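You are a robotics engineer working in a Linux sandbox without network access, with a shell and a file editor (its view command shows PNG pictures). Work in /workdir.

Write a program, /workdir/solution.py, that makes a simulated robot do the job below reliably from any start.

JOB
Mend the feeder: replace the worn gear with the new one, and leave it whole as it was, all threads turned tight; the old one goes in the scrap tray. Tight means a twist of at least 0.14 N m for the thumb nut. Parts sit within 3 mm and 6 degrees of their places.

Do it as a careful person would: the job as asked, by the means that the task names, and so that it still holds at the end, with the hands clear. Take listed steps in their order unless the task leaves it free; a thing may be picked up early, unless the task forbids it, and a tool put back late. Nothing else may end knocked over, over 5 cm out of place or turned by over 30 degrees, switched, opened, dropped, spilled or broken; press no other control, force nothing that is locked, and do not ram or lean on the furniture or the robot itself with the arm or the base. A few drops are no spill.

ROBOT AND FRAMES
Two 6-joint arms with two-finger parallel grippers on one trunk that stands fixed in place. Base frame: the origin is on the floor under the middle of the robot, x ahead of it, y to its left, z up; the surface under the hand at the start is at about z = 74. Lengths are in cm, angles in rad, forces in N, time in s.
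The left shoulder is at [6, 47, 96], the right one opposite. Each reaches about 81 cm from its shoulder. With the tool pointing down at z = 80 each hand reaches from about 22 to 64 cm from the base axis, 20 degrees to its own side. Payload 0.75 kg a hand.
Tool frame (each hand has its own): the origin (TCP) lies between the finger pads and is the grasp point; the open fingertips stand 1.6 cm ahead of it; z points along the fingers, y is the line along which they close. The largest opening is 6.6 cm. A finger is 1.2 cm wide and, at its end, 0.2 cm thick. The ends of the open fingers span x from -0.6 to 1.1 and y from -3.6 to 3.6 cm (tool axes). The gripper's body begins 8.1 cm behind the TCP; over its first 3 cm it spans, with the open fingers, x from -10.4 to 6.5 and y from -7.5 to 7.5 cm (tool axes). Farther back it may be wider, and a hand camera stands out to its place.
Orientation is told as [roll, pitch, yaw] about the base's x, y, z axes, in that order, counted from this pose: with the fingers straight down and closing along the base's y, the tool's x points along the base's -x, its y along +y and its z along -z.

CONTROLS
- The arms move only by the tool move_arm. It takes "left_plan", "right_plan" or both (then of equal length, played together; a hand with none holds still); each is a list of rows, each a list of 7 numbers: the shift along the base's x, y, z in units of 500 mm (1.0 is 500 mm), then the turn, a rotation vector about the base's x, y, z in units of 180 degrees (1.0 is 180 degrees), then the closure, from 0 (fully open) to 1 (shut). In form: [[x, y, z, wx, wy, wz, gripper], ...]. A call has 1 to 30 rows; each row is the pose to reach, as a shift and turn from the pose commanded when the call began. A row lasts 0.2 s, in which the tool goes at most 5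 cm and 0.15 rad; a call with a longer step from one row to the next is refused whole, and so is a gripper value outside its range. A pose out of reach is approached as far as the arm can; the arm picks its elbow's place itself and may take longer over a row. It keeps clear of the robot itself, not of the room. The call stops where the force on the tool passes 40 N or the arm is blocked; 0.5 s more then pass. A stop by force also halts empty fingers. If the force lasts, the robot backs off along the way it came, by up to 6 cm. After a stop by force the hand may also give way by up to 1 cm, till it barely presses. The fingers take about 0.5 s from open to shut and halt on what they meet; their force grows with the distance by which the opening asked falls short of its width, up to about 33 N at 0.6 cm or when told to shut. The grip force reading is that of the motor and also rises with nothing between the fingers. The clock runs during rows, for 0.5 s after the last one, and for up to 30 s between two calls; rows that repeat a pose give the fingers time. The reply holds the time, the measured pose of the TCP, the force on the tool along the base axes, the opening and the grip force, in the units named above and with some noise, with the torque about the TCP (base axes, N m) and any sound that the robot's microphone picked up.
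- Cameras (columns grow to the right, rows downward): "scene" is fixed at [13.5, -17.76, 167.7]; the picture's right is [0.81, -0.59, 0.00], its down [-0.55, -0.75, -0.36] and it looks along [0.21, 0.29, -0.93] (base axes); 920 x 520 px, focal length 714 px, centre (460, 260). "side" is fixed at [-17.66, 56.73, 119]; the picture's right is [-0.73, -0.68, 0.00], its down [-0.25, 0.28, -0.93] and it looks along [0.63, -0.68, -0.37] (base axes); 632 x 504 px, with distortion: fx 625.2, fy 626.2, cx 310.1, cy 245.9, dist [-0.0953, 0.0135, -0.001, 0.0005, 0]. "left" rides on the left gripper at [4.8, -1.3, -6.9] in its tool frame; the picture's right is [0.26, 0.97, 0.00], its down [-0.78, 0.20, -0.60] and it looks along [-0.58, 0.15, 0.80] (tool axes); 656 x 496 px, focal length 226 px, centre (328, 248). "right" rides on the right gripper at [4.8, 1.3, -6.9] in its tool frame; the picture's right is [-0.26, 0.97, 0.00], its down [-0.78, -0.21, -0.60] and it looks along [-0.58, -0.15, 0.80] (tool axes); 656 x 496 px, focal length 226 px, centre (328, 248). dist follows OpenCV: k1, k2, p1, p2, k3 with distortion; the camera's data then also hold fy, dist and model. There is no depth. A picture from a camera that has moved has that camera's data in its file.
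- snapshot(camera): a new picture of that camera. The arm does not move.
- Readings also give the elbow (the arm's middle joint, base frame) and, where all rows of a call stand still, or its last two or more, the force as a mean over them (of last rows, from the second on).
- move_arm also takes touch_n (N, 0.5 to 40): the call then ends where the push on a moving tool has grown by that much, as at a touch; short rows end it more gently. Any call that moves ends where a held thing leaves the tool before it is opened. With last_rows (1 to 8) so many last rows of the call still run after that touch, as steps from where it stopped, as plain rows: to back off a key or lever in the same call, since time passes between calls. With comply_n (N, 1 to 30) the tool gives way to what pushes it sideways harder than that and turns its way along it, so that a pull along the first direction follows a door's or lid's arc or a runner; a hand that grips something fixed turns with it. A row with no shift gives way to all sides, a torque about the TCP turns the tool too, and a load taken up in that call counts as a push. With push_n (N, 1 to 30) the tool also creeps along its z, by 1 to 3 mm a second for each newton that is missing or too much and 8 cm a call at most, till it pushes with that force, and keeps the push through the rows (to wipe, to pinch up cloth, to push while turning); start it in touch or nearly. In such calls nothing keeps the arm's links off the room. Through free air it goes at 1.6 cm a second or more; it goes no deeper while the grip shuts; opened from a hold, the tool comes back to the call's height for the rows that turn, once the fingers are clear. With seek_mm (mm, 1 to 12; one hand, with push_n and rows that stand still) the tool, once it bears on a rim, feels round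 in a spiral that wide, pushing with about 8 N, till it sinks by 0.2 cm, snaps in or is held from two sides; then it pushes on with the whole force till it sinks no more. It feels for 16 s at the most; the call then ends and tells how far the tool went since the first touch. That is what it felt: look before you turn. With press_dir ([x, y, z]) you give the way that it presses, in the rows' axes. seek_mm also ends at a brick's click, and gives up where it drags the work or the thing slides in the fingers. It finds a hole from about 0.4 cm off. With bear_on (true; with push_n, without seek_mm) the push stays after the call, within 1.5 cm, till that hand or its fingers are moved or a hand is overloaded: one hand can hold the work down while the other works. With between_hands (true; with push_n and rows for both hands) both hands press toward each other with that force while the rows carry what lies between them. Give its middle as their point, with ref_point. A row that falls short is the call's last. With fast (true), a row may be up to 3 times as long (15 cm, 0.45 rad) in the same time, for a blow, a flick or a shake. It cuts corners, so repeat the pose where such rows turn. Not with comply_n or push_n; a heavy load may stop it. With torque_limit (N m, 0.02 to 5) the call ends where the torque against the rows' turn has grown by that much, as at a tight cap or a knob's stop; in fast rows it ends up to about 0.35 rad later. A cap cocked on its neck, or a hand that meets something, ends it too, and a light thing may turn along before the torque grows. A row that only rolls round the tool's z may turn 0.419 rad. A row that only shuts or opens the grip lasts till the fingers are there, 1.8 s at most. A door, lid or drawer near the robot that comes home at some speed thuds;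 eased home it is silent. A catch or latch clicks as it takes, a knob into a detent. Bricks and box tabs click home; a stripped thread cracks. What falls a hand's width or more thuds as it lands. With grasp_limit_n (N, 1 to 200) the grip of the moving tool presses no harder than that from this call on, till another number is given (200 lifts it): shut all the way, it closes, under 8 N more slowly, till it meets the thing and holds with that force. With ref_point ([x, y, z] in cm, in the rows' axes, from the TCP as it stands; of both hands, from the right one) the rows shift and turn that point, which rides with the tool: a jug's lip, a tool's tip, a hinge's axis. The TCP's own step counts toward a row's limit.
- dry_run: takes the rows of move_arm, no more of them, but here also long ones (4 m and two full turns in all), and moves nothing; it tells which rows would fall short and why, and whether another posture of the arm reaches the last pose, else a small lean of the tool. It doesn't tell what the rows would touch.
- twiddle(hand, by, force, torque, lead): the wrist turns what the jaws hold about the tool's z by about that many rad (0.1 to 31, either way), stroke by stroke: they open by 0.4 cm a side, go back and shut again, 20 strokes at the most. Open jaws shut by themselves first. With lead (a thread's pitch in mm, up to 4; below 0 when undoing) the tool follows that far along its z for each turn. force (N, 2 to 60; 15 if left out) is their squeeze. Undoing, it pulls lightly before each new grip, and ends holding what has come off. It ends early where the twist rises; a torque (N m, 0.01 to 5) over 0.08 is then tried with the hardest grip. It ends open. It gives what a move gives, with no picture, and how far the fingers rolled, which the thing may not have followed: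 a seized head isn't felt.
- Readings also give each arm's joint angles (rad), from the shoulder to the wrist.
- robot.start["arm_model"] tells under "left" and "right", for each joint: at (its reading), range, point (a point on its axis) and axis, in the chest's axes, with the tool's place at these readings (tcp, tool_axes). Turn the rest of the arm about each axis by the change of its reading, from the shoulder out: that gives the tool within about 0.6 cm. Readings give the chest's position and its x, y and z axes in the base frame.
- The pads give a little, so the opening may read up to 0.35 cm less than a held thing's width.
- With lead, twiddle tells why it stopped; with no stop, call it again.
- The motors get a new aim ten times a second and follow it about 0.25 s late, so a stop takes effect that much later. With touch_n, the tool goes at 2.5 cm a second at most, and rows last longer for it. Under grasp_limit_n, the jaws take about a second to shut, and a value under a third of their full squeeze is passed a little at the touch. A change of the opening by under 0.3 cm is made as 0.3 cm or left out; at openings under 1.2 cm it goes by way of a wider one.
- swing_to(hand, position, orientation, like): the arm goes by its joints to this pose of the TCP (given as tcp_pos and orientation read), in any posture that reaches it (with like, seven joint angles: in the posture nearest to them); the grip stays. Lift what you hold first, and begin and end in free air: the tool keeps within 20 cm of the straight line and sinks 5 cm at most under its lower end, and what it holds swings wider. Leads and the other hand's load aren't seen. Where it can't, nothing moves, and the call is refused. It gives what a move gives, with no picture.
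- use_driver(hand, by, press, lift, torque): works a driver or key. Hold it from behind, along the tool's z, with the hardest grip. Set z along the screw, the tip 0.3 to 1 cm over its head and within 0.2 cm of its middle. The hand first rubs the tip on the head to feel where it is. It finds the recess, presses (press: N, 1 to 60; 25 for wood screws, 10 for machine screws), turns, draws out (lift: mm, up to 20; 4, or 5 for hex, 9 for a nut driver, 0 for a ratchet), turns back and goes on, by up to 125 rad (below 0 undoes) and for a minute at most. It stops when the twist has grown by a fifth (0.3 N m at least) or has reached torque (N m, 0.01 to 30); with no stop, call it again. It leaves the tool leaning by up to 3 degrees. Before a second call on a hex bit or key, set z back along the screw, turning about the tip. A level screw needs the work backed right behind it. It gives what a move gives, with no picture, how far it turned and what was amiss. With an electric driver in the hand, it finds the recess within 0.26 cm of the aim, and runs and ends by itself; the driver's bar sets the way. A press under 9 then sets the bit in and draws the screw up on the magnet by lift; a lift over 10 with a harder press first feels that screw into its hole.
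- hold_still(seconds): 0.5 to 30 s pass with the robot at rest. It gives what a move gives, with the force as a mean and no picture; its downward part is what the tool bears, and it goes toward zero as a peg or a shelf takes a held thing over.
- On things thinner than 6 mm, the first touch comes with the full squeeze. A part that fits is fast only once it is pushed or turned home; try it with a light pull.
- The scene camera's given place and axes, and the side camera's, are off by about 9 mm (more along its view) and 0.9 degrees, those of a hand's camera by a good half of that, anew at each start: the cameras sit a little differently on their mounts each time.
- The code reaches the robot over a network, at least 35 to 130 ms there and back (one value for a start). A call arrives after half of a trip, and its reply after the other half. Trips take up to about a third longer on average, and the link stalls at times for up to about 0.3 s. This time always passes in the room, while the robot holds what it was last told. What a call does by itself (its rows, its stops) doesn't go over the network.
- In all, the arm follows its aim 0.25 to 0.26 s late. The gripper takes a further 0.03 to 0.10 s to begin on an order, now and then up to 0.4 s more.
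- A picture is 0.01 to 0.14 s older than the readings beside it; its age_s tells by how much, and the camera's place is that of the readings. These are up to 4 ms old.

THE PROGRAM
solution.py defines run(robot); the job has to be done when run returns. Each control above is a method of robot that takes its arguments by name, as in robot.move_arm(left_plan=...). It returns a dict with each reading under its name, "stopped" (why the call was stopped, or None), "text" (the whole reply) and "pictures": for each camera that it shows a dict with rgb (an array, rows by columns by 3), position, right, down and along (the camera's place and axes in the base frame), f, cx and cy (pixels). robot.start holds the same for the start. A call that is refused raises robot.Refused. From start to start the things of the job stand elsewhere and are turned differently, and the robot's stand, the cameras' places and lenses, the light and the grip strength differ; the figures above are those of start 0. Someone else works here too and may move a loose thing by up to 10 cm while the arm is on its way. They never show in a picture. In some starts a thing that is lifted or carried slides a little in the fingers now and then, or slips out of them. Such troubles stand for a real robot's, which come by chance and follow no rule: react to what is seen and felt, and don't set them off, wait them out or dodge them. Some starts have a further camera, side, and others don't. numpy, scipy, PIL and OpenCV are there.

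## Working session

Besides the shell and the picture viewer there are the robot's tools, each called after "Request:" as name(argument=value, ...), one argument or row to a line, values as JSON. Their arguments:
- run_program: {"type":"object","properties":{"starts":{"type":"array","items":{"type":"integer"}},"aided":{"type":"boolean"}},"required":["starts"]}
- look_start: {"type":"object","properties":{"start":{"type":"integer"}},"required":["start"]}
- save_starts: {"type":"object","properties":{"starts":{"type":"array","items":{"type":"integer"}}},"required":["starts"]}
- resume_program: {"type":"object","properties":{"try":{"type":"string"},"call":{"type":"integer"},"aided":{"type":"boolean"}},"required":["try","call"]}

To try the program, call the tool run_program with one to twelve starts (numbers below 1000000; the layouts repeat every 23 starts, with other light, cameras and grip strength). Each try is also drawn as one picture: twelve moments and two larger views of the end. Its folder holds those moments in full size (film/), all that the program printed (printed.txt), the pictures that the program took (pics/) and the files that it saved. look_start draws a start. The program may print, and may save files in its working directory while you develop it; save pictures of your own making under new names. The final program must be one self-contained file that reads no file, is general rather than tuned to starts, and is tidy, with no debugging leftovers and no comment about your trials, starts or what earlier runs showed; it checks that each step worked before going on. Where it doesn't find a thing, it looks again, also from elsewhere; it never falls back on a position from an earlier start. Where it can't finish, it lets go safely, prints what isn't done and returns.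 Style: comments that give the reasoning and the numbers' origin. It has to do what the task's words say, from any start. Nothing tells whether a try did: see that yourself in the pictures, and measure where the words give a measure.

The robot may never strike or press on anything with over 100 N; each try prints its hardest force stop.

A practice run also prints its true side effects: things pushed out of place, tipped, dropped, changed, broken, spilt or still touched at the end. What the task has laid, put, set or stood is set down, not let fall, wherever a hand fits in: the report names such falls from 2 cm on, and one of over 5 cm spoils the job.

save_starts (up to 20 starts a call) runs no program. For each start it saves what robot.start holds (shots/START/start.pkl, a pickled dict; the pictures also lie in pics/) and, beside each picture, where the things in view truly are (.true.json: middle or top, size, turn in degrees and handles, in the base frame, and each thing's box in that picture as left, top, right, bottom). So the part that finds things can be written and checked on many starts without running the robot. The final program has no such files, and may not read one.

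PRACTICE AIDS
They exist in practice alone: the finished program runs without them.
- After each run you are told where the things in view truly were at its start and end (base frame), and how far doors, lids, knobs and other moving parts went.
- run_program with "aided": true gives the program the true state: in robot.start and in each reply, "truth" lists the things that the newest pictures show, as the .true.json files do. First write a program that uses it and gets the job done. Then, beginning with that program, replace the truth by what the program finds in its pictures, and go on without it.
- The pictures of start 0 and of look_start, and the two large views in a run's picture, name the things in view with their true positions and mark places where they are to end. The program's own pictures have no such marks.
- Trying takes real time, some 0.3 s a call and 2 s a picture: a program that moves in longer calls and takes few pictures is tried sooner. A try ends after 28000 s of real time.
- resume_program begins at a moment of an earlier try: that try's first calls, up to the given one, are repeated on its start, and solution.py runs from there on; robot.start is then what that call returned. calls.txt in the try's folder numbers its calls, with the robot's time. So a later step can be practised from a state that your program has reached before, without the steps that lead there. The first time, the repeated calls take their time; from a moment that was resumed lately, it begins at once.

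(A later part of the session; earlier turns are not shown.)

```bash
cd /workdir; ls runs | tail -12; d=$(ls -d runs/057*2067*); echo $d; grep -n 'DROP\|^lay\|^stance\|MISHAP\|^shut\|^open\|^spot wheel\|^held wheel\|MOVE' $d/log.txt | cut -c1-220 | sed -n 1,120p
```

```text
055_start2067
055_start2070
056_start2060
056_start2061
056_start2062
056_start2064
056_start2066
056_start2067
057_start2061
057_start2064
057_start2066
057_start2067
runs/057_start2067
15:MOVE put on 9 new #10
16:stance new yaw -90.04 lean 0.00 to axis 0.00 room 1.47 cost 0.19
50:shut #29 p [-10.79   4.08   1.72] off [-0.04  0.08] lean [-0.1 -0.2] B -1.0 F [1 0] tw -0.02 w 1.46 q2 1.68 lead [  2 -30  -9  -1  -3  -1]
53:lay new [-11.11  -6.19   0.  ] -90.04 lean 0.22 tilt 0.00 margin 2.00 False room 5.30 ways [52.65]
66:open #43 p [-11.08  -6.44   1.28] off  lean [0.2 0. ] B -1.6 F [ 2 -3] tw 0.00 w 2.85 q2 1.22 lead [  0 -24  -9   1   0   1]
81:MOVE put on 8 wheel #49
97:shut #66 p [ 0.02 -0.24  8.72] off [0.02 0.01] lean [-0.4  0.2] B 2.9 F [-2  2] tw -0.01 w 3.07 q2 1.00 lead [-1 -9 -5  4  0 -4]
107:DROP wheel [-1.48  1.73  0.  ] 4.14 0.00
108:MISHAP the feed wheel was dropped #76
109:MOVE get clear of wheel #76
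113:MOVE find wheel #81
120:MOVE put on 7 wheel #85
121:stance wheel yaw -75.04 lean 0.00 to axis 0.00 room 0.37 cost 7.06
136:spot wheel 1.30 tilt 0.00 [-12.81   3.44   0.37] moved [-0.22 -0.06 -0.03]
157:spot wheel 1.14 tilt 0.00 [-12.77   3.45   0.35] moved [ 0.04  0.01 -0.02]
166:shut #103 p [-12.64   3.15   1.49] off [ 0.07 -0.06] lean [-0.4  0.4] B 2.6 F [-2  3] tw -0.03 w 2.64 q2 1.72 lead [ 2 -6 -9  0 -2  2]
167:MISHAP the fingers have no proper hold of the feed wheel #103
168:MOVE get clear of wheel #103
172:MOVE find wheel #109
179:MOVE put on 7 wheel #112
180:stance wheel yaw -150.04 lean 0.00 to axis 0.00 room 0.46 cost 7.31
195:spot wheel 1.32 tilt 0.00 [-12.8    3.38   0.37] moved [-0.22 -0.01 -0.03]
216:spot wheel 1.33 tilt 0.00 [-12.71   3.43   0.35] moved [ 0.08  0.05 -0.01]
224:shut #130 p [-12.86   3.34   1.46] off [0.07 0.04] lean [-0.4  0.1] B 4.5 F [ 0 -1] tw 0.02 w 2.67 q2 1.73 lead [-1 -6 -1  5 -4 -1]
225:MISHAP the fingers have no proper hold of the feed wheel #130
226:MOVE get clear of wheel #130
230:MOVE find wheel #136
245:MISHAP the feed wheel is not to be seen #148
246:MOVE get clear of wheel #148
249:MOVE find wheel #152
256:MOVE put on 7 wheel #155
257:stance wheel yaw -90.04 lean 0.00 to axis 0.00 room 0.38 cost 6.71
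272:spot wheel 1.42 tilt 0.00 [-12.8    3.38   0.38] moved [-0.21 -0.03 -0.02]
293:spot wheel 1.19 tilt 0.00 [-12.79   3.37   0.38] moved [ 0.01 -0.    0.01]
301:shut #172 p [-12.64   2.98   1.53] off [ 0.14 -0.14] lean [-0.3  0.5] B 5.0 F [-2  2] tw 0.10 w 2.60 q2 1.71 lead [ 3 -5 -3  4 -1 -3]
302:MISHAP the fingers have no proper hold of the feed wheel #172
303:MOVE get clear of wheel #172
306:MOVE find wheel #177
313:MOVE put on 7 wheel #180
314:stance wheel yaw -150.04 lean 0.00 to axis 0.00 room 0.54 cost 6.84
329:spot wheel 1.29 tilt 0.00 [-12.68   3.32   0.35] moved [-0.18 -0.02 -0.05]
350:spot wheel 1.21 tilt 0.00 [-12.63   3.37   0.34] moved [ 0.05  0.04 -0.01]
360:shut #200 p [-12.94   3.26   1.24] off [-0.09  0.02] lean [0.5 0. ] B 3.7 F [-1  1] tw 0.04 w 3.07 q2 1.72 lead [ 2 -9 -2 -4 -7 -1]
365:DROP wheel [-1.36  2.    0.  ] 2.31 30.00
366:MISHAP the feed wheel was dropped #207
367:MOVE get clear of wheel #207
370:MOVE find wheel #211
377:MOVE put on 6 wheel #214
378:stance wheel yaw -75.04 lean 0.00 to axis 0.00 room 0.63 cost 5.51
393:spot wheel 1.28 tilt 0.00 [-12.26   4.06   0.38] moved [-0.07  0.04 -0.02]
414:spot wheel 1.16 tilt 0.00 [-12.26   4.04   0.38] moved [-0.   -0.02 -0.01]
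425:shut #234 p [-12.15   3.8    1.6 ] off [0.05 0.  ] lean [-0. -0.] B -0.7 F [ 3 -4] tw 0.01 w 2.57 q2 1.72 lead [  0 -26  -7   2   0   1]
426:MISHAP the fingers have no proper hold of the feed wheel #234
427:MOVE get clear of wheel #234
431:MOVE find wheel #240
438:MOVE put on 6 wheel #243
439:stance wheel yaw -165.04 lean 0.00 to axis 0.00 room 0.49 cost 7.34
454:spot wheel 1.18 tilt 0.00 [-12.39   4.02   0.38] moved [ 0.17  0.26 -0.02]
475:spot wheel 1.07 tilt 0.00 [-12.42   4.     0.35] moved [-0.03 -0.02 -0.03]
484:shut #262 p [-12.65   3.96   1.25] off [0.01 0.02] lean [-0.1 -0.2] B 3.5 F [-2  1] tw 0.03 w 3.04 q2 1.74 lead [ -2 -11  -7   3  -2   1]
489:DROP wheel [ 1.51 -0.94  0.  ] 4.12 30.00
490:MISHAP the feed wheel was dropped #270
491:MOVE get clear of wheel #270
494:MOVE find wheel #274
501:MOVE put on 5 wheel #277
502:stance wheel yaw -45.04 lean 0.00 to axis 0.00 room 0.67 cost 5.78
517:spot wheel 1.40 tilt 180.00 [-9.71  2.21  1.92] moved [-0.25 -0.03  1.52]
520:MOVE put on 5 wheel #281
521:stance wheel yaw -60.04 lean 38.00 to axis 142.00 room 0.54 cost 30.46
536:spot wheel 1.34 tilt 180.00 [-9.69  2.19  1.9 ] moved [ 0.01 -0.02 -0.02]
557:spot wheel 1.32 tilt 180.00 [-9.69  2.19  1.94] moved [-0.   -0.    0.04]
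566:shut #299 p [-9.45  1.83  2.05] off [0.01 0.05] lean [-17.6  30.8] B 2.3 F [-3  2] tw -0.00 w 3.04 q2 2.14 lead [ -3  -6 -13  -2   4   0]
568:lay wheel [-4.11 13.81  0.  ] -180.04 lean 38.00 tilt 103.78 margin 2.00 True room 7.08 ways [43.36]
570:held wheel 0.79 126 [-0.07 -0.01  0.07 -7.25  1.07 -7.08] | 0.81 128 [-0.08 -0.    0.1  -7.14  0.75 -7.1 ]
580:open #312 p [-5.1  13.81  1.38] off  lean [-34.8   0.7] B -3.5 F [-1  1] tw 0.04 w 4.43 q2 2.21 lead [  2 -21  -8  -8   4   3]
591:spot wheel 1.61 tilt 180.00 [-1.99 13.8   1.56] moved [ 2.09 -0.03  1.56]
593:MOVE put on 5 wheel #316
594:stance wheel yaw 179.96 lean 38.00 to axis 142.00 room 1.93 cost 24.20
603:spot wheel 1.57 tilt 180.00 [-2.02 13.8   1.57] moved [-0.03 -0.01  0.  ]
618:spot wheel 1.35 tilt 180.00 [-2.02 13.84  1.6 ] moved [-0.    0.05  0.03]
625:shut #332 p [-2.44 13.86  0.84] off [0.05 0.02] lean [34.8  0.1] B 2.4 F [-5  2] tw 0.10 w 3.04 q2 0.93 lead [  2  -7 -14   2   7  -4]
629:lay wheel [-5.11 13.81  0.  ] -180.04 lean 38.00 tilt 104.59 margin 2.00 True room 6.60 ways [42.72]
631:held wheel 0.67 95 [ 0.04  0.02  0.06  0.3   0.65 -0.22] | 0.68 97 [ 0.04  0.01  0.06  0.26  0.67 -0.19]
643:open #348 p [-5.38 13.74  0.95] off  lean [-35.5   1. ] B -4.6 F [0 0] tw 0.05 w 4.43 q2 2.22 lead [ -1 -24  -9  -6   6   7]
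654:spot wheel 1.56 tilt 180.00 [-2.52 14.18  1.55] moved [2.48 0.37 1.55]
656:MOVE put on 5 wheel #352
657:stance wheel yaw 179.96 lean 38.00 to axis 142.00 room 1.92 cost 24.20
666:spot wheel 1.56 tilt 180.00 [-2.57 14.21  1.54] moved [-0.05  0.03 -0.01]
681:spot wheel 1.34 tilt 180.00 [-2.64 14.19  1.53] moved [-0.07 -0.02 -0.01]
689:shut #369 p [-3.04 14.25  0.6 ] off [0.08 0.06] lean [35.2  0. ] B 3.4 F [ 2 -1] tw -0.00 w 3.04 q2 0.98 lead [  0 -11  -7   2  -1  -4]
693:lay wheel [-4.11 14.81  0.  ] -180.04 lean 38.00 tilt 104.07 margin 2.00 True room 7.94 ways [43.05]
695:held wheel 0.91 115 [ 0.07  0.01 -0.12  6.19  0.89  7.85] | 0.91 117 [ 0.07  0.01 -0.12  0.01  0.86 -0.04]
706:open #384 p [-4.04 14.69  1.03] off  lean [-35.5   0.9] B -2.3 F [ 1 -1] tw -0.06 w 4.43 q2 2.21 lead [ -1 -23  -7   9   0  -7]
717:spot wheel 1.62 tilt 180.00 [-1.25 14.96  1.55] moved [2.88 0.08 1.55]
719:MOVE put on 5 wheel #388
720:stance wheel yaw 179.96 lean 38.00 to axis 142.00 room 1.91 cost 24.20
729:spot wheel 1.57 tilt 180.00 [-1.29 14.98  1.53] moved [-0.04  0.03 -0.02]
744:spot wheel 1.42 tilt 180.00 [-1.32 14.95  1.56] moved [-0.03 -0.03  0.03]
752:shut #405 p [-1.89 14.94  0.69] off [-0.09 -0.01] lean [35.6  0.1] B 3.7 F [-5  2] tw 0.02 w 3.04 q2 0.90 lead [  1  -8 -15   3   5  -2]
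756:lay wheel [-4.11 14.81  0.  ] -180.04 lean 38.00 tilt 103.63 margin 2.00 True room 7.94 ways [43.03]
758:held wheel 0.88 112 [ 0.03 -0.01 -0.01 -6.62  0.71 -7.57] | 0.83 106 [ 0.03 -0.01 -0.01 -6.52  0.7  -7.64]
769:open #420 p [-4.27 14.76  0.82] off  lean [-35.2   0.3] B -3.8 F [-1  1] tw 0.08 w 4.43 q2 2.21 lead [ -1 -23  -7 -24   2  16]
780:spot wheel 1.63 tilt 180.00 [-1.43 14.23  1.55] moved [ 2.65 -0.51  1.55]
782:MOVE put on 5 wheel #424
783:stance wheel yaw 179.96 lean 38.00 to axis 142.00 room 1.91 cost 24.20
792:spot wheel 1.56 tilt 180.00 [-1.48 14.24  1.52] moved [-0.05  0.01 -0.03]
807:spot wheel 1.40 tilt 180.00 [-1.49 14.24  1.56] moved [-0.02  0.    0.04]
817:shut #443 p [-2.01 14.27  0.64] off [-0.04  0.03] lean [35.6 -0.2] B 2.5 F [0 0] tw 0.03 w 3.04 q2 0.88 lead [ -1 -13   0   7   0  -2]
821:lay wheel [-4.11 14.81  0.  ] -180.04 lean 38.00 tilt 103.57 margin 2.00 True room 7.94 ways [43.04]
823:held wheel 0.82 105 [ 0.1  -0.01 -0.07 -0.28  0.95  0.23] | 0.84 109 [ 0.11 -0.01 -0.07  6.09  0.97  7.98]
835:open #459 p [-4.12 14.66  0.91] off  lean [-35.4   1.1] B -3.2 F [0 0] tw 0.06 w 4.43 q2 2.22 lead [  0 -23  -7   7   2 -10]
846:spot wheel 1.62 tilt 180.00 [-1.25 14.82  1.57] moved [ 2.85 -0.01  1.57]
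848:MOVE put on 5 wheel #463
849:stance wheel yaw 179.96 lean 38.00 to axis 142.00 room 1.93 cost 24.20
858:spot wheel 1.58 tilt 180.00 [-1.28 14.83  1.53] moved [-0.03  0.01 -0.04]
873:spot wheel 1.42 tilt 180.00 [-1.34 14.83  1.55] moved [-0.07 -0.    0.02]
881:shut #480 p [-1.79 14.79  0.64] off [ 0.03 -0.04] lean [35.5  0.1] B 1.9 F [-6  3] tw -0.01 w 3.04 q2 0.89 lead [  1 -13  -7   3   5  -2]
885:lay wheel [-4.11 14.81  0.  ] -180.04 lean 38.00 tilt 103.76 margin 2.00 True room 7.94 ways [43.03]
887:held wheel 0.87 109 [ 0.1   0.01 -0.02  6.22  1.26  7.81] | 0.86 107 [ 0.1   0.02 -0.03  6.22  1.32  7.85]
898:open #495 p [-4.08 14.86  0.95] off  lean [-35.6   0.8] B -2.7 F [0 0] tw -0.04 w 4.43 q2 2.22 lead [  1 -22  -9   4   1  -5]
```

```bash
cd /workdir; cat src/00_dbg.py; cat dev/kv.py dev/ed.py; sed -n '/^def make_out/,/^def scan/p' src/30_vision.py
```

```text
import pickle as _pk, numpy as _np
_np.set_printoptions(precision=2, suppress=True, linewidth=200)
_LOGF = open('log.txt', 'w') if __name__ != '__main__' and not globals().get('OFFLINE') else None
def LOG(*a):
    s = ' '.join(f'{x:.2f}' if isinstance(x, (float, _np.floating)) else str(x) for x in a)
    if _LOGF: _LOGF.write(s + '\n'); _LOGF.flush()
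    else: print(s)
_N = [0]; _J = {}
NAMES = dict(wheel='feed wheel', nut='thumb nut', cover='feeder cover', worn='worn gear', new='new gear', tray='scrap tray', dish='spares dish')
def TRUE(rep, name):
    for t in rep.get('truth', []):
        if t['name'] == name and 'centre' in t: return t
def KEEP(tag, view, hand=None, **kw):
    _N[0] += 1; job = _J['job']
    d = dict(jpg=cv2.imencode('.png', view.rgb.astype('u1'))[1], f=view.f, centre=view.centre, cam=(view.pose.p, view.pose.R), truth=_J.get('truth'))
    if getattr(job, 'feeder', None) is not None:
        d.update(F=(job.feeder.p, job.feeder.R), on=list(job.mounted), loose={k: (v.p, v.R) for k, v in job.loose.items()})
    if hand is not None:
        d.update(side=hand.side, tool=(hand.pose.p, hand.pose.R), width=hand.width, held=hand.held, q=hand.q, error=hand.error,
                 grip=None if hand.grip is None else (hand.grip.p, hand.grip.R))
    for k, v in kw.items(): d[k] = (v.p, v.R) if hasattr(v, 'R') else v
    _pk.dump(d, open(f'k{_N[0]:03d}_{tag}.pkl', 'wb'))
    LOG(f'PIC k{_N[0]:03d}_{tag}')
def TRUTH(name, pose):
    t = TRUE(dict(truth=_J.get('truth') or []), NAMES[name]); job = _J['job']
    if t and 'centre' in t and 'F0' in _J:
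        h = dict(wheel=.8, nut=.69, cover=.4, worn=.99, new=.99, tray=1.1, dish=.6)[name]
        c = _np.array(t['centre']) - _J['F0']
        LOG('      TRUE', name, c - [0, 0, h], 'est-true', pose @ [0, 0, h] - job.feeder.p - c, 'yaw', t['yaw'], 'tilt', t['tilt'], 'est tilt', pose.tilt / DEG)
class SPY:
    def __init__(self, robot):
        self.robot, self.start, self.Refused, self.n = robot, robot.start, robot.Refused, 0
        t = TRUE(robot.start, 'feed wheel')
        if t: _J['F0'] = _np.array([round(t['centre'][0]), round(t['centre'][1]), 74.0])
    def __getattr__(self, name):
        def call(**kw):
            r = getattr(self.robot, name)(**kw); self.n += 1; _J['n'] = self.n
            if name == 'snapshot': _J['truth'] = r.get('truth')
            return r
        return call
def NOTE(hand, reply):
    x = [l for l in reply['text'].split('\n') if l.strip() and not l.startswith(('left', 'right', 'chest', 'time', 'stops so far'))]
    if x or reply['stopped']: LOG('NOTE', _J.get('n'), hand.side, reply['stopped'], x)
def STATE(hand, tag, goal=None):
    P = hand.pose @ hand.grip if hand.held else hand.pose @ Pose([0, 0, TIP], TOOL_DOWN)
    LOG(tag, f"#{_J.get('n')}", 'p', P.p - _J['job'].feeder.p, 'off', '' if goal is None else (P.p - goal @ hand.point)[:2], 'lean', (P.R[:2, 2] / DEG).round(1), f'B {hand.bearing:.1f}', 'F', hand.force[:2].round().astype(int),
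        'tw', hand.twist, 'w', hand.width, 'q2', hand.q[2], 'lead', ((hand.command - hand.q) * 1000).round().astype(int))
def FAULT(name):
    return _J.get('fault', {}).get(name, _np.zeros(3))
def CALLER(hand):
    import sys
    f = sys._getframe(2)
    return f"{f.f_locals.get('name') or hand.held or ''}_{f.f_code.co_name}"
"""kv.py out cols scale crop files... : montage of k*.pkl; env OV=1 overlays the model"""
import sys, os, pickle, glob, numpy as np, cv2
OFFLINE=True
exec(''.join(open(f).read() for f in sorted(glob.glob('/workdir/src/[0-3]*.py'))))
def load(fn):
    d=pickle.load(open(fn,'rb'))
    if 'jpg' in d: d['rgb']=cv2.imdecode(d['jpg'],1)
    p,R=d['cam']
    v=View(dict(rgb=d['rgb'],f=d['f'],cx=d['centre'][0]+.5,cy=d['centre'][1]+.5,position=p,right=R[:,0],down=R[:,1],along=R[:,2]))
    return d,v
def bodies_of(d):
    bodies=[]
    if 'tool' in d: bodies.append((fingers(d['width']),Pose(*d['tool'])))
    if d.get('held'): bodies.append((MODEL[d['held']],Pose(*d['tool'])@Pose(*d['grip'])))
    if 'F' in d:
        F=Pose(*d['F']); bodies.append((FRAME,F))
        for n in d.get('on',[]): bodies.append((MODEL[n],F@Pose(PARTS[n].seat)))
    for n,p in d.get('loose',{}).items(): bodies.append((MODEL[n],Pose(*p)))
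    return bodies
if __name__=='__main__':
    out,cols,scale,crop=sys.argv[1],int(sys.argv[2]),float(sys.argv[3]),sys.argv[4]
    ims=[]
    for fn in sys.argv[5:]:
        d,v=load(fn)
        im=d['rgb'].copy()
        x0,y0,x1,y1=(0,0,im.shape[1],im.shape[0]) if crop=='-' else map(int,crop.split(','))
        im=cv2.resize(im[y0:y1,x0:x1],None,fx=scale,fy=scale,interpolation=cv2.INTER_CUBIC if scale>=1 else cv2.INTER_AREA)
        if os.environ.get('OV'):
            bodies=bodies_of(d)
            for i,(m,p) in enumerate(bodies):
                m=[Solid(s.stuff,s.points,s.sharp or s.stuff=='steel') if isinstance(s,Solid) else s for s in m]
                try: o=Outline(v,m,p,bodies[:i]+bodies[i+1:])
                except Exception as e: continue
                for u in o.pixels:
                    cv2.circle(im,tuple(np.round(((u+.5)-[x0,y0])*scale-.5).astype(int).tolist()),0 if scale<3 else 1,(0,255,0),-1)
        cv2.putText(im,fn.split('/')[-2].split('_')[-1][5:]+' '+os.path.basename(fn)[:-4],(4,14),0,0.45,(255,255,0),1)
        ims.append(im)
    h,w=max(i.shape[0] for i in ims),max(i.shape[1] for i in ims)
    ims=[np.pad(i,((0,h-i.shape[0]),(0,w-i.shape[1]),(0,0))) for i in ims]
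    while len(ims)%cols: ims.append(ims[0]*0)
    cv2.imwrite(out,np.vstack([np.hstack(ims[i:i+cols]) for i in range(0,len(ims),cols)])[...,::-1])
def sub(path, old, new, count=1):
    path = '/workdir/src/' + dict(D='00_dbg.py', G='10_geometry.py', M='20_models.py', V='30_vision.py', B='35_bench.py', H='40_hand.py', J='50_job.py').get(path, path)
    s = open(path).read()
    assert s.count(old) >= 1, (path, old)
    assert count != 1 or s.count(old) == 1, ('many', path, old)
    open(path, 'w').write(s.replace(old, new))
def between(path, a, b, new):
    path = '/workdir/src/' + dict(D='00_dbg.py', G='10_geometry.py', M='20_models.py', V='30_vision.py', B='35_bench.py', H='40_hand.py', J='50_job.py').get(path, path)
    s = open(path).read()
    assert s.count(a) == 1, a
    i = s.index(a); j = s.index(b, i + 1) if b else len(s)
    open(path, 'w').write(s[:i] + new + s[j:])
def make_out(view, name, expected, others, reach):
    """How a loose thing lies, near its expected place: its pose, and the merit of that.

    Of the ways in which it can lie, the one wins that is farthest beyond chance, which a short
    outline is less easily. In a near tie it is taken to lie as expected. A leaning nut must win
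    clearly: an upright one's face looks like that of one that leans as far to the view's other side.
    """
    model, middle, tries = MODEL[name], middle_of(MODEL[name]), []
    ground = Pose([*(expected @ middle)[:2], lowest(name, expected)])
    at_wall = gap_between(ground.p[None] + 0.5 * UP, others) < radius_of(model) + 0.4
    for tilt in (0, *FALLEN.get(name, ()), *PROPPED.get(name, ()) * bool(at_wall)):
        lying = 0 < tilt < 180
        spins = range(0, 360, 20) if lying else (0,) if name in FALLEN else range(-12, 13, 6)
        rests = [ground @ resting(name, tilt * DEG, expected.yaw + spin * DEG) for spin in spins]
        found = [(*search(view, model, [rest], others, reach, strict=1), rest) for rest in rests]
        for start, _, rest in sorted(found, key=itemgetter(1))[-4:]:
            rest = rest.shifted((start @ middle - rest @ middle) * [1, 1, 0])
            fit = fit_part(view, name, [start], rest, [2, 2, 0.1] + [0.1 if lying else 0.01] * 2 + [0.2], others)
            heading = np.arctan2(*fit.pose.R[1::-1, 2]) if lying else expected.yaw if name in FALLEN else fit.pose.yaw
            rest = resting(name, tilt * DEG, heading)
            bias = 0.5 if abs(tilt * DEG - expected.tilt) < 0.3 else -1.5 if 0 < tilt < 90 else 0
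            evidence = np.sqrt(fit.size) * (fit.merit - 0.9) + bias
            tries.append((evidence, rest.shifted(fit.pose @ middle - rest @ middle), fit.merit))
            LOG('   way', name, tilt, heading / DEG, 0, fit.share, fit.size, fit.merit - fit.share, 0, 0, fit.pose @ middle, fit.pose.tilt / DEG)  #dbg
    return max(tries, key=itemgetter(0))[1:]


def scan(view, bench, model, rests, others):
```

```bash
cd /workdir; d=runs/057_start2067; sed -n 625,656p $d/log.txt | cut -c1-200; ls $d | grep -n 'wheel_lay\|wheel_set' | head -6; grep -l 'TURNED wheel' runs/*/log.txt | head; grep -h -A0 'TURN.* wheel' runs/*/log.txt | head -40
```

```text
shut #332 p [-2.44 13.86  0.84] off [0.05 0.02] lean [34.8  0.1] B 2.4 F [-5  2] tw 0.10 w 3.04 q2 0.93 lead [  2  -7 -14   2   7  -4]
   step #333 p [-2.06 13.9   1.99] off [0.38 0.04] lean [-0.2  0. ] B -4.8 F [ 7 -2] tw 0.06 w 3.04 q2 0.93 lead [  1 -37  -9   5   1  -2]
   step #334 p [-1.98 13.8   2.23] off [ 0.46 -0.06] lean [-0.  -0.2] B -4.2 F [ 5 -3] tw 0.03 w 3.04 q2 0.93 lead [  1 -40  -7   2   5  -1]
   step #335 p [-1.97 13.82  2.43] off [ 0.47 -0.05] lean [-0.  -0.3] B -4.2 F [ 6 -2] tw -0.00 w 3.04 q2 0.93 lead [  2 -39  -8   0   7  -1]
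lay wheel [-5.11 13.81  0.  ] -180.04 lean 38.00 tilt 104.59 margin 2.00 True room 6.60 ways [42.72]
fixed left 6 0.88 287 [-0.04 -0.02 -0.01] [ 0.   -0.06 -0.17]
held wheel 0.67 95 [ 0.04  0.02  0.06  0.3   0.65 -0.22] | 0.68 97 [ 0.04  0.01  0.06  0.26  0.67 -0.19]
      TRUE wheel [-5.  13.4  3.9] est-true [-0.01 -0.   -0.15] yaw 83.00 tilt 104 est tilt 103.44
PIC k040_wheel_lay_aside
   step #338 p [-5.65 13.46  4.3 ] off [-0.24 -0.36] lean [55.8  0.5] B 2.8 F [ 1 -2] tw -0.07 w 3.04 q2 2.22 lead [-5 -6 -2  7  0 -6]
   step #339 p [-5.87 13.72  3.77] off [-0.46 -0.1 ] lean [55.7  0.9] B 1.6 F [ 0 -1] tw 0.02 w 3.04 q2 2.23 lead [-4 -4 -4  7  2 -6]
   step #340 p [-6.03 13.88  3.08] off [-0.62  0.05] lean [55.6  1.2] B 3.1 F [-1  1] tw -0.04 w 3.04 q2 2.23 lead [-6 -7 -5 -2 -1  0]
   step #341 p [-5.98 13.83  2.65] off [-0.57  0.  ] lean [55.6  0.6] B 3.0 F [-1  1] tw -0.02 w 3.04 q2 2.23 lead [ -6  -6  -3 -13   0   8]
   step #342 p [-6.02 13.82  2.3 ] off [-0.61 -0.  ] lean [55.5  0.3] B 3.0 F [-1  1] tw -0.04 w 3.04 q2 2.23 lead [ -5  -7  -3 -15   4  11]
   step #343 p [-5.94 13.78  2.11] off [-0.53 -0.04] lean [55.6  0. ] B 2.9 F [ 0 -1] tw -0.02 w 3.04 q2 2.23 lead [-5 -5 -5  0  3 -3]
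   step #344 p [-6.   13.83  1.76] off [-0.59  0.01] lean [55.6 -0.1] B 3.2 F [-1  1] tw -0.05 w 3.04 q2 2.23 lead [-5 -6 -6  1  2  1]
   step #345 p [-5.99 13.85  1.62] off [-0.58  0.03] lean [55.6 -0. ] B 7.0 F [-4  2] tw -0.03 w 3.04 q2 2.23 lead [-5 -1 -7 -9  3 10]
   step #346 p [-5.86 13.81  1.6 ] off [-0.45 -0.01] lean [55.7 -0.1] B 11.1 F [-7  3] tw -0.05 w 3.04 q2 2.23 lead [-5  5 -9 -3 -2  2]
open #348 p [-5.38 13.74  0.95] off  lean [-35.5   1. ] B -4.6 F [0 0] tw 0.05 w 4.43 q2 2.22 lead [ -1 -24  -9  -6   6   7]
   step #349 p [-5.11 13.53  1.77] off [ 0.27 -0.21] lean [-35.9   1.4] B -5.6 F [ 2 -1] tw 0.05 w 4.43 q2 2.22 lead [  1 -27  -6   7   4  -9]
   step #350 p [-5.03 13.47  2.51] off [ 0.35 -0.27] lean [-36.2   1.5] B -4.4 F [ 4 -4] tw 0.05 w 4.43 q2 2.23 lead [  0 -26  -3  10   0 -19]
fixed left 6 0.92 287 [ 0.01 -0.   -0.02] [-0.14 -0.07 -0.03]
PIC k041_wheel_set_down
   way wheel 0 93.56 0 0.46 96 0.48 0 0 [42.69 24.35 74.9 ] 0.23
   way wheel 90 -143.58 0 0.31 26 0.26 0 0 [40.26 26.53 75.48] 95.14
   way wheel 90 135.54 0 0.27 74 0.17 0 0 [42.21 24.68 75.56] 88.51
   way wheel 90 -84.75 0 0.34 50 0.24 0 0 [42.41 24.86 75.56] 89.06
   way wheel 90 155.29 0 0.41 73 0.22 0 0 [42.41 24.48 75.47] 92.07
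   way wheel 180 93.56 0 0.81 134 0.76 0 0 [42.59 24.37 74.67] 179.94
spot wheel 1.56 tilt 180.00 [-2.52 14.18  1.55] moved [2.48 0.37 1.55]
      TRUE wheel [-2.5 14.1 -0. ] est-true [-0.02  0.08 -0.05] yaw 65.00 tilt 180 est tilt 180.00
MOVE put on 5 wheel #352
39:k036_wheel_lay_aside.pkl
40:k037_wheel_set_down.pkl
43:k040_wheel_lay_aside.pkl
44:k041_wheel_set_down.pkl
47:k044_wheel_lay_aside.pkl
48:k045_wheel_set_down.pkl
TURN wheel -1 true tilt 0 #53
--
TURN wheel -1 true tilt 0 #103
--
TURN wheel -1 true tilt 0 #50
```

```bash
cd /workdir; grep -h 'TRUE wheel' runs/*/log.txt | sed 's/.* tilt \([0-9]*\) est.*/\1/' | sort -n | uniq -c | awk '$2>15' | tr '\n' ';'; echo; for f in $(grep -l 'TRUE wheel.*tilt \(8[0-9]\|9[0-9]\|1[0-9][0-9]\) est' runs/*/log.txt); do echo $f $(grep 'TRUE wheel\|^lay wheel' $f | sed 's/^lay wheel.* tilt \([0-9.]*\) margin.*/L\1/; s/.* tilt \([0-9]*\) est.*/\1/' | uniq | tr '\n' ' ' | cut -c1-400); done
```

```text
      1 17;      1 46;      1 68;      1 79;      9 90;      1 102;     11 103;      3 104;     50 180;
runs/026_start1047/log.txt L0.00 0 L47.52 46 0 L68.41 68 180
runs/026_start1048/log.txt L0.00 1 0 L76.36 79 180
runs/029_start1068/log.txt L0.00 180
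runs/029_start1070/log.txt L0.00 0 90 L13.98 14 0 L0.02 0 1 0
runs/057_start2061/log.txt 0 90 L13.93 17 0 L0.00 1 0
runs/057_start2067/log.txt 0 180 L103.78 103 180 L104.59 104 180 L104.07 103 180 L103.63 103 180 L103.57 103 180 L103.76 102 180 L103.76 103 180 L104.07 103 180 L104.05 104 180 L103.74 103 180 L104.03 103 180 L103.70 103 180 L103.96 103 180 L103.77 103 180 L104.04 104 180
```

```bash
cd /workdir; d=runs/057_start2067; OV=1 python3 dev/kv.py v/w1.png 2 2 180,120,500,420 $d/k040_* $d/k041_* $d/k036_* $d/k037_*
```

```text
(no output)
```

View /workdir/v/w1.png

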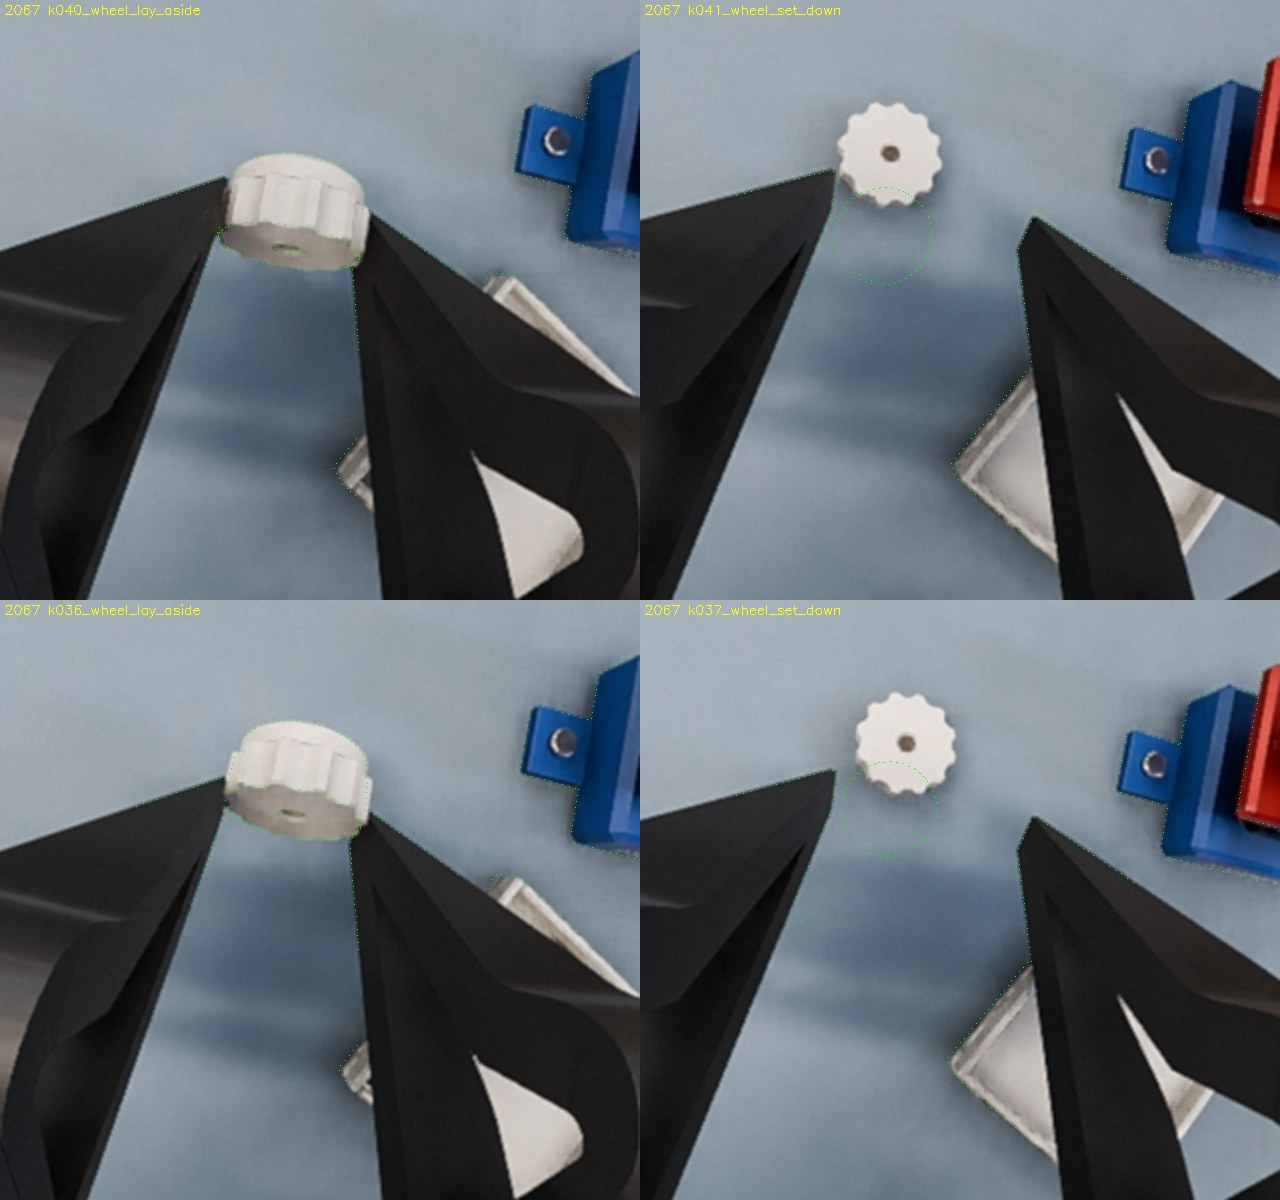

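```bash
cd /workdir; d=runs/057_start2061; n=$(grep -n '^shut #167' $d/log.txt | cut -d: -f1); sed -n "$((n-50)),$((n+32))p" $d/log.txt | grep -v '   way\|^fixed' | cut -c1-170
```

```text
      TRUE wheel [-6.6  7.9  1.2] est-true [ 0.11  0.16 -0.03] yaw 0.00 tilt 90 est tilt 90.00
REPLAN True -5.45 -0.05
MOVE put on 5 wheel #146
stance wheel yaw 89.08 lean 38.00 to axis 52.00 room 0.14 cost 19.82
PIC k018_wheel_pick_up
spot dish 1.90 tilt 0.00 [-8.31 10.33 -0.08] moved [-0.22 -0.05 -0.05]
      TRUE dish [-8.3  9.9 -0. ] est-true [-0.01  0.43 -0.08] yaw -103.00 tilt 0 est tilt 0.00
spot wheel 1.52 tilt 90.00 [-6.7   7.57  1.95] moved [-0.2   0.31 -0.02]
      TRUE wheel [-6.6  7.9  1.2] est-true [-0.08  0.47 -0.05] yaw 0.00 tilt 90 est tilt 90.00
   step #152 p [-6.25  8.2   5.24] off [ 0.42 -0.37] lean [ 0.2 35.6] B 4.2 F [ 1 -1] tw -0.01 w 5.04 q2 2.37 lead [-3 -5  2  6 -5 -3]
   step #153 p [-6.31  8.47  4.76] off [ 0.37 -0.1 ] lean [ 0.  35.2] B 3.2 F [ 2 -1] tw 0.02 w 5.04 q2 2.38 lead [ -3  -1   4  11   4 -13]
   step #154 p [-6.5   8.61  4.12] off [0.17 0.04] lean [ 0.3 35. ] B 4.0 F [2 0] tw 0.02 w 5.04 q2 2.38 lead [ -2  -4   4  11   7 -14]
   step #155 p [-6.73  8.59  3.61] off [-0.05  0.02] lean [ 0.6 35.2] B 3.1 F [ 2 -2] tw -0.02 w 5.04 q2 2.39 lead [-3 -4  0 -2  4  8]
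   step #156 p [-6.71  8.55  3.33] off [-0.03 -0.02] lean [ 0.4 35.3] B 3.4 F [2 0] tw -0.01 w 5.04 q2 2.39 lead [ 2 -2 -1 -1  3  2]
PIC k019_wheel_pick_up
spot dish 1.87 tilt 0.00 [-8.35 10.37 -0.12] moved [-0.04  0.04 -0.04]
      TRUE dish [-8.3  9.9 -0. ] est-true [-0.05  0.47 -0.12] yaw -103.00 tilt 0 est tilt 0.00
spot wheel 1.11 tilt 90.00 [-6.7   7.58  1.83] moved [ 0.    0.01 -0.12]
      TRUE wheel [-6.6  7.9  1.2] est-true [-0.09  0.48 -0.17] yaw 0.00 tilt 90 est tilt 90.00
   step #158 p [-6.77  8.65  2.95] off [-0.09  0.07] lean [ 0.5 35.1] B 2.8 F [-1  1] tw -0.06 w 5.04 q2 2.39 lead [  4  -3   1  21   2 -15]
   step #159 p [-6.61  8.55  2.72] off [ 0.07 -0.02] lean [-0.  35.4] B 2.4 F [1 0] tw 0.00 w 5.04 q2 2.39 lead [ 5 -4  1  8  1 -8]
   step #160 p [-6.62  8.54  2.44] off [ 0.06 -0.04] lean [-0.3 35.3] B 2.8 F [2 1] tw 0.03 w 5.04 q2 2.39 lead [ 1 -2 -1 -5  6 -5]
   step #161 p [-6.8   8.61  1.98] off [-0.12  0.03] lean [ 0.1 35.2] B 2.4 F [0 0] tw 0.01 w 5.04 q2 2.39 lead [ 1 -5 -2 -5  5  5]
   step #162 p [-6.88  8.56  1.7 ] off [-0.19 -0.02] lean [ 0.2 35.3] B 3.5 F [-1  0] tw 0.01 w 5.04 q2 2.39 lead [ 0 -6 -4 -2  1  7]
   step #163 p [-6.84  8.63  1.35] off [-0.16  0.06] lean [-0.1 35.2] B 3.5 F [-1  1] tw 0.03 w 5.04 q2 2.39 lead [-1 -5 -7 -5  2  6]
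   step #164 p [-6.84  8.6   1.32] off [-0.16  0.03] lean [-0.1 35.3] B 3.1 F [0 1] tw -0.10 w 5.04 q2 2.39 lead [-1 -6 -7 -2  0  7]
   step #165 p [-6.88  8.65  1.24] off [-0.19  0.08] lean [ 0.  35.2] B 2.4 F [-5  2] tw -0.01 w 5.04 q2 2.39 lead [-2 -7 -9  3  0  4]
   step #166 p [-6.8   8.58  1.23] off [-0.12  0.  ] lean [-0.  35.4] B 4.5 F [-3  1] tw 0.00 w 5.04 q2 2.39 lead [-3 -9 -9 -1 -2  8]
shut #167 p [-6.79  8.56  1.27] off [-0.1  -0.02] lean [ 0.1 35.3] B 2.9 F [-3  2] tw -0.03 w 3.09 q2 2.38 lead [-3 -8 -7  7 -1 -5]
   step #168 p [-6.4   7.43  2.57] off [ 0.38 -1.13] lean [-0.1 57.3] B -5.4 F [ 1 -1] tw -0.03 w 3.09 q2 2.38 lead [ -1 -27  -4  -7  -1  14]
lay wheel [ 2.91 13.05  0.  ] -90.90 lean 38.00 tilt 13.93 margin 2.00 False room 5.75 ways [40.28]
held wheel 0.93 91 [ 0.05  0.01 -0.1  -1.48  2.19  2.01] | 0.92 91 [ 0.05  0.01 -0.11 -1.49  2.18  1.96]
      TRUE wheel [ 3.1 13.1  3.2] est-true [ 0.06 -0.07 -0.05] yaw 133.00 tilt 17 est tilt 16.08
PIC k020_wheel_lay_aside
   step #172 p [ 3.24 13.28  2.87] off [0.31 0.88] lean [ -3.3 -15.5] B 2.7 F [-4  2] tw 0.01 w 3.09 q2 2.12 lead [  6  -9  -4  17  -5 -17]
   step #173 p [ 3.4  13.22  2.43] off [0.47 0.81] lean [ -3.8 -15.3] B 3.1 F [0 1] tw 0.01 w 3.09 q2 2.12 lead [ 6 -9 -1  4  0 -6]
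   step #174 p [ 3.3  13.24  2.03] off [0.38 0.83] lean [ -4.  -15.3] B 3.0 F [1 1] tw 0.01 w 3.09 q2 2.12 lead [ 8 -9  4  9 -3 -7]
   step #175 p [ 3.17 13.29  1.61] off [0.24 0.88] lean [ -4.2 -15.3] B 2.5 F [2 0] tw -0.02 w 3.09 q2 2.13 lead [ 9 -6  1  1 -1  2]
   step #176 p [ 2.92 13.32  1.06] off [-0.    0.91] lean [ -3.7 -15.5] B 2.6 F [1 1] tw 0.02 w 3.09 q2 2.13 lead [ 8 -6 -1  6  0 -2]
   step #177 p [ 2.97 13.27  0.74] off [0.05 0.86] lean [ -3.8 -15.6] B 3.2 F [2 0] tw 0.01 w 3.09 q2 2.13 lead [ 6 -6  0  6  2 -2]
   step #178 p [ 2.94 13.24  0.46] off [0.01 0.83] lean [ -3.7 -15.5] B 3.3 F [1 1] tw 0.04 w 3.09 q2 2.13 lead [ 6 -6  1  6  0 -2]
   step #179 p [ 3.02 13.17  0.46] off [0.1  0.76] lean [ -4.1 -15.3] B 11.2 F [-2  4] tw 0.04 w 3.09 q2 2.13 lead [ 6  2 -1  3 -4  1]
open #181 p [ 3.13 12.35  1.21] off  lean [-0.5 35.6] B -2.6 F [1 0] tw -0.00 w 4.39 q2 2.13 lead [  1 -23  -9  -2   5   2]
   step #182 p [ 3.25 12.3   1.83] off [ 0.13 -0.05] lean [-0.6 35.6] B -5.0 F [ 2 -1] tw -0.02 w 4.39 q2 2.13 lead [  0 -29  -7   4   6  -5]
   step #183 p [ 3.46 12.27  2.49] off [ 0.33 -0.08] lean [-1.  35.6] B -5.8 F [ 3 -1] tw -0.01 w 4.39 q2 2.13 lead [  0 -27  -5  -2  10   4]
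PIC k021_wheel_set_down
spot wheel 1.30 tilt 0.00 [ 3.08 12.79 -0.01] moved [ 0.12 -0.15 -0.01]
      TRUE wheel [ 2.9 12.7 -0. ] est-true [ 0.18  0.09 -0.01] yaw 133.00 tilt 0 est tilt 0.00
MOVE put on 5 wheel #185
stance wheel yaw -90.90 lean 0.00 to axis 0.00 room 1.99 cost 0.00
PIC k022_wheel_pick_up
```

```bash
cd /workdir; d=runs/057_start2066; n=$(grep -n '^shut #332' $d/log.txt | cut -d: -f1); sed -n "$((n-62)),$((n+10))p" $d/log.txt | grep -v '   way\|^fixed' | cut -c1-170; grep 'TRUE dish' $d/log.txt | cut -c1-90 | uniq | tail -22
```

```text
      TRUE nut [-10.7   11.8    0.41] est-true [ 0.19  0.04 -0.01] yaw 56.00 tilt 180 est tilt 0.00
MOVE put on 2 nut #308
stance nut yaw -90.53 lean 0.00 to axis 0.00 room 1.12 cost 2.30
PIC k027_nut_pick_up
spot nut 1.46 tilt 180.00 [-10.68  12.01   1.89] moved [-0.17  0.17  1.49]
      TRUE nut [-10.7   11.8    0.41] est-true [0.02 0.21 0.1 ] yaw 56.00 tilt 180 est tilt 180.00
REPLAN True -8.44 0.15
MOVE put on 2 nut #312
stance nut yaw -105.53 lean 38.00 to axis 142.00 room 0.98 cost 27.60
PIC k028_nut_pick_up
spot nut 1.64 tilt 180.00 [-10.63  12.13   1.93] moved [0.05 0.12 0.05]
      TRUE nut [-10.7   11.8    0.41] est-true [0.07 0.33 0.14] yaw 56.00 tilt 180 est tilt 180.00
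   step #317 p [-10.71  11.53   4.74] off [ 0.05 -0.14] lean [ 9.2 34. ] B 3.2 F [-2  0] tw 0.10 w 3.77 q2 2.12 lead [ -3 -10  -1   0  -1  -1]
   step #318 p [-10.75  11.55   4.13] off [ 0.01 -0.12] lean [ 9.3 33.9] B 1.9 F [ 0 -1] tw 0.03 w 3.77 q2 2.12 lead [ -4 -13  -1  -6  -2   6]
   step #319 p [-10.6   11.69   3.72] off [0.16 0.02] lean [ 9.  33.6] B 2.4 F [0 0] tw 0.07 w 3.77 q2 2.12 lead [-3 -8  2  5 -1 -9]
   step #320 p [-10.62  11.73   3.25] off [0.14 0.06] lean [ 8.9 33.5] B 3.5 F [1 0] tw 0.05 w 3.77 q2 2.12 lead [ -2  -6   2   7   3 -10]
   step #321 p [-10.66  11.66   3.19] off [ 0.1  -0.01] lean [ 8.9 33.8] B 2.9 F [ 2 -1] tw 0.05 w 3.77 q2 2.12 lead [-2 -5  1  2  4 -3]
PIC k029_nut_pick_up
spot nut 1.78 tilt 180.00 [-10.65  11.99   1.83] moved [-0.02 -0.14 -0.1 ]
      TRUE nut [-10.7   11.8    0.41] est-true [0.05 0.19 0.04] yaw 56.00 tilt 180 est tilt 180.00
   step #323 p [-10.86  11.67   2.81] off [-0.09  0.14] lean [ 9.3 33.7] B 2.9 F [-1  0] tw 0.03 w 3.77 q2 2.13 lead [-3 -7 -1  6  5 -9]
   step #324 p [-10.88  11.56   2.69] off [-0.1   0.02] lean [ 9.3 34.1] B 3.7 F [ 0 -1] tw 0.04 w 3.77 q2 2.13 lead [ -3  -4  -2   6   1 -10]
   step #325 p [-10.92  11.57   2.25] off [-0.15  0.04] lean [ 9.4 34.1] B 2.6 F [-1  0] tw 0.07 w 3.77 q2 2.13 lead [-3 -8 -2  6 -1 -9]
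   step #326 p [-10.72  11.55   2.06] off [0.05 0.02] lean [ 8.8 34.2] B 2.4 F [2 0] tw 0.05 w 3.77 q2 2.13 lead [-2 -4 -4  2  2 -4]
   step #327 p [-10.74  11.56   1.76] off [0.04 0.03] lean [ 8.7 34.2] B 2.4 F [0 0] tw 0.03 w 3.77 q2 2.13 lead [-2 -3 -6 -1  7 -6]
   step #328 p [-10.97  11.57   1.43] off [-0.2   0.04] lean [ 9.3 34.2] B 2.3 F [-2  0] tw 0.02 w 3.77 q2 2.13 lead [-2 -4 -9  0  2 -1]
   step #329 p [-11.07  11.63   1.09] off [-0.3  0.1] lean [ 9.5 34.1] B 3.2 F [-3  2] tw 0.03 w 3.77 q2 2.13 lead [ -2  -6 -11   5  -2   0]
   step #330 p [-10.91  11.61   1.03] off [-0.13  0.07] lean [ 9.3 34.1] B 3.3 F [-5  1] tw 0.01 w 3.77 q2 2.12 lead [ -2  -6 -11   6   0   2]
   step #331 p [-10.73  11.46   1.13] off [ 0.04 -0.07] lean [ 8.8 34.5] B 1.9 F [0 0] tw 0.05 w 3.77 q2 2.12 lead [ -2  -5 -12  -3   1   2]
shut #332 p [-10.71  11.46   1.12] off [ 0.06 -0.07] lean [ 8.8 34.5] B 2.8 F [-2  0] tw 0.08 w 2.03 q2 2.12 lead [ -2  -5 -11  -3   0   2]
   step #333 p [-10.29  12.03   2.47] off [0.42 0.56] lean [ 1.3 -0.2] B -5.3 F [ 2 -2] tw -0.05 w 2.03 q2 2.12 lead [  0 -27  -8   2   3  15]
   step #334 p [-10.13  11.96   2.93] off [0.58 0.49] lean [ 1.4 -0.2] B -5.5 F [ 4 -2] tw -0.06 w 2.03 q2 2.12 lead [  3 -26  -3   7   5   3]
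lay nut [-8.34 23.47  0.  ] -180.53 lean 38.00 tilt 103.60 margin 0.70 False room 4.65 ways [33.86]
held nut 0.84 124 [ 0.01  0.01  0.05  6.17 -1.05  7.98] | 0.84 123 [ 0.01  0.01  0.05 -6.19 -1.   -7.81]
      TRUE nut [-8.   22.9   3.61] est-true [ 0.11  0.15 -0.05] yaw -57.00 tilt 103 est tilt 103.90
PIC k030_nut_lay_aside
   step #338 p [-8.55 23.22  3.93] off [-0.21 -0.26] lean [55.6 -0.6] B 3.2 F [ 1 -1] tw -0.05 w 2.03 q2 2.57 lead [ 0  5  0  3 13  5]
   step #339 p [-8.71 23.51  3.31] off [-0.37  0.03] lean [55.5  0.4] B 3.6 F [1 0] tw -0.07 w 2.03 q2 2.58 lead [ 4  2  2 -9 12 11]
   step #340 p [-8.87 23.54  2.7 ] off [-0.52  0.06] lean [55.4 -0.1] B 2.8 F [-1 -2] tw -0.08 w 2.03 q2 2.58 lead [ -5   0   1 -16   8  15]
      TRUE dish [-10.9  12.7  -0. ] est-true [ 0.24 -0.03  0.  ] yaw -53.00 tilt 0 est til
      TRUE dish [-10.8  12.7  -0. ] est-true [ 0.15 -0.03  0.  ] yaw -53.00 tilt 0 est til
      TRUE dish [-10.8  12.7  -0. ] est-true [ 0.01  0.08 -0.04] yaw -53.00 tilt 0 est til
      TRUE dish [-10.8  12.7  -0. ] est-true [-0.    0.09 -0.06] yaw -53.00 tilt 0 est til
      TRUE dish [-10.8  12.7  -0. ] est-true [ 0.15 -0.03  0.  ] yaw -53.00 tilt 0 est til
      TRUE dish [-10.8  12.7  -0. ] est-true [-0.11 -0.08 -0.07] yaw -53.00 tilt 0 est til
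      TRUE dish [-10.8  12.7  -0. ] est-true [-0.07 -0.17 -0.16] yaw -53.00 tilt 0 est til
      TRUE dish [-10.9  12.7  -0. ] est-true [ 0.19 -0.04  0.  ] yaw -53.00 tilt 0 est til
      TRUE dish [-10.9  12.7  -0. ] est-true [ 0.15 -0.02 -0.09] yaw -53.00 tilt 0 est til
      TRUE dish [-10.9  12.7  -0. ] est-true [ 0.08  0.03 -0.08] yaw -53.00 tilt 0 est til
      TRUE dish [-10.9  12.6  -0. ] est-true [0.2  0.05 0.  ] yaw -53.00 tilt 0 est tilt 0
      TRUE dish [-10.9  12.6  -0. ] est-true [ 0.05  0.2  -0.01] yaw -53.00 tilt 0 est til
      TRUE dish [-10.9  12.6  -0. ] est-true [-0.12  0.45 -0.06] yaw -53.00 tilt 0 est til
      TRUE dish [-10.9  12.7  -0. ] est-true [ 0.23 -0.03  0.  ] yaw -53.00 tilt 0 est til
      TRUE dish [-9.3 14.4 -0. ] est-true [0.22 0.01 0.  ] yaw -63.00 tilt 0 est tilt 0.00
      TRUE dish [-9.3 14.4 -0. ] est-true [ 0.1   0.16 -0.07] yaw -63.00 tilt 0 est tilt 0
      TRUE dish [-9.3 14.4 -0. ] est-true [ 0.16  0.11 -0.08] yaw -63.00 tilt 0 est tilt 0
      TRUE dish [-9.3 14.4 -0. ] est-true [ 0.18  0.06 -0.06] yaw -63.00 tilt 0 est tilt 0
      TRUE dish [-9.3 14.4 -0. ] est-true [ 0.2  -0.02  0.  ] yaw -63.00 tilt 0 est tilt 0
```

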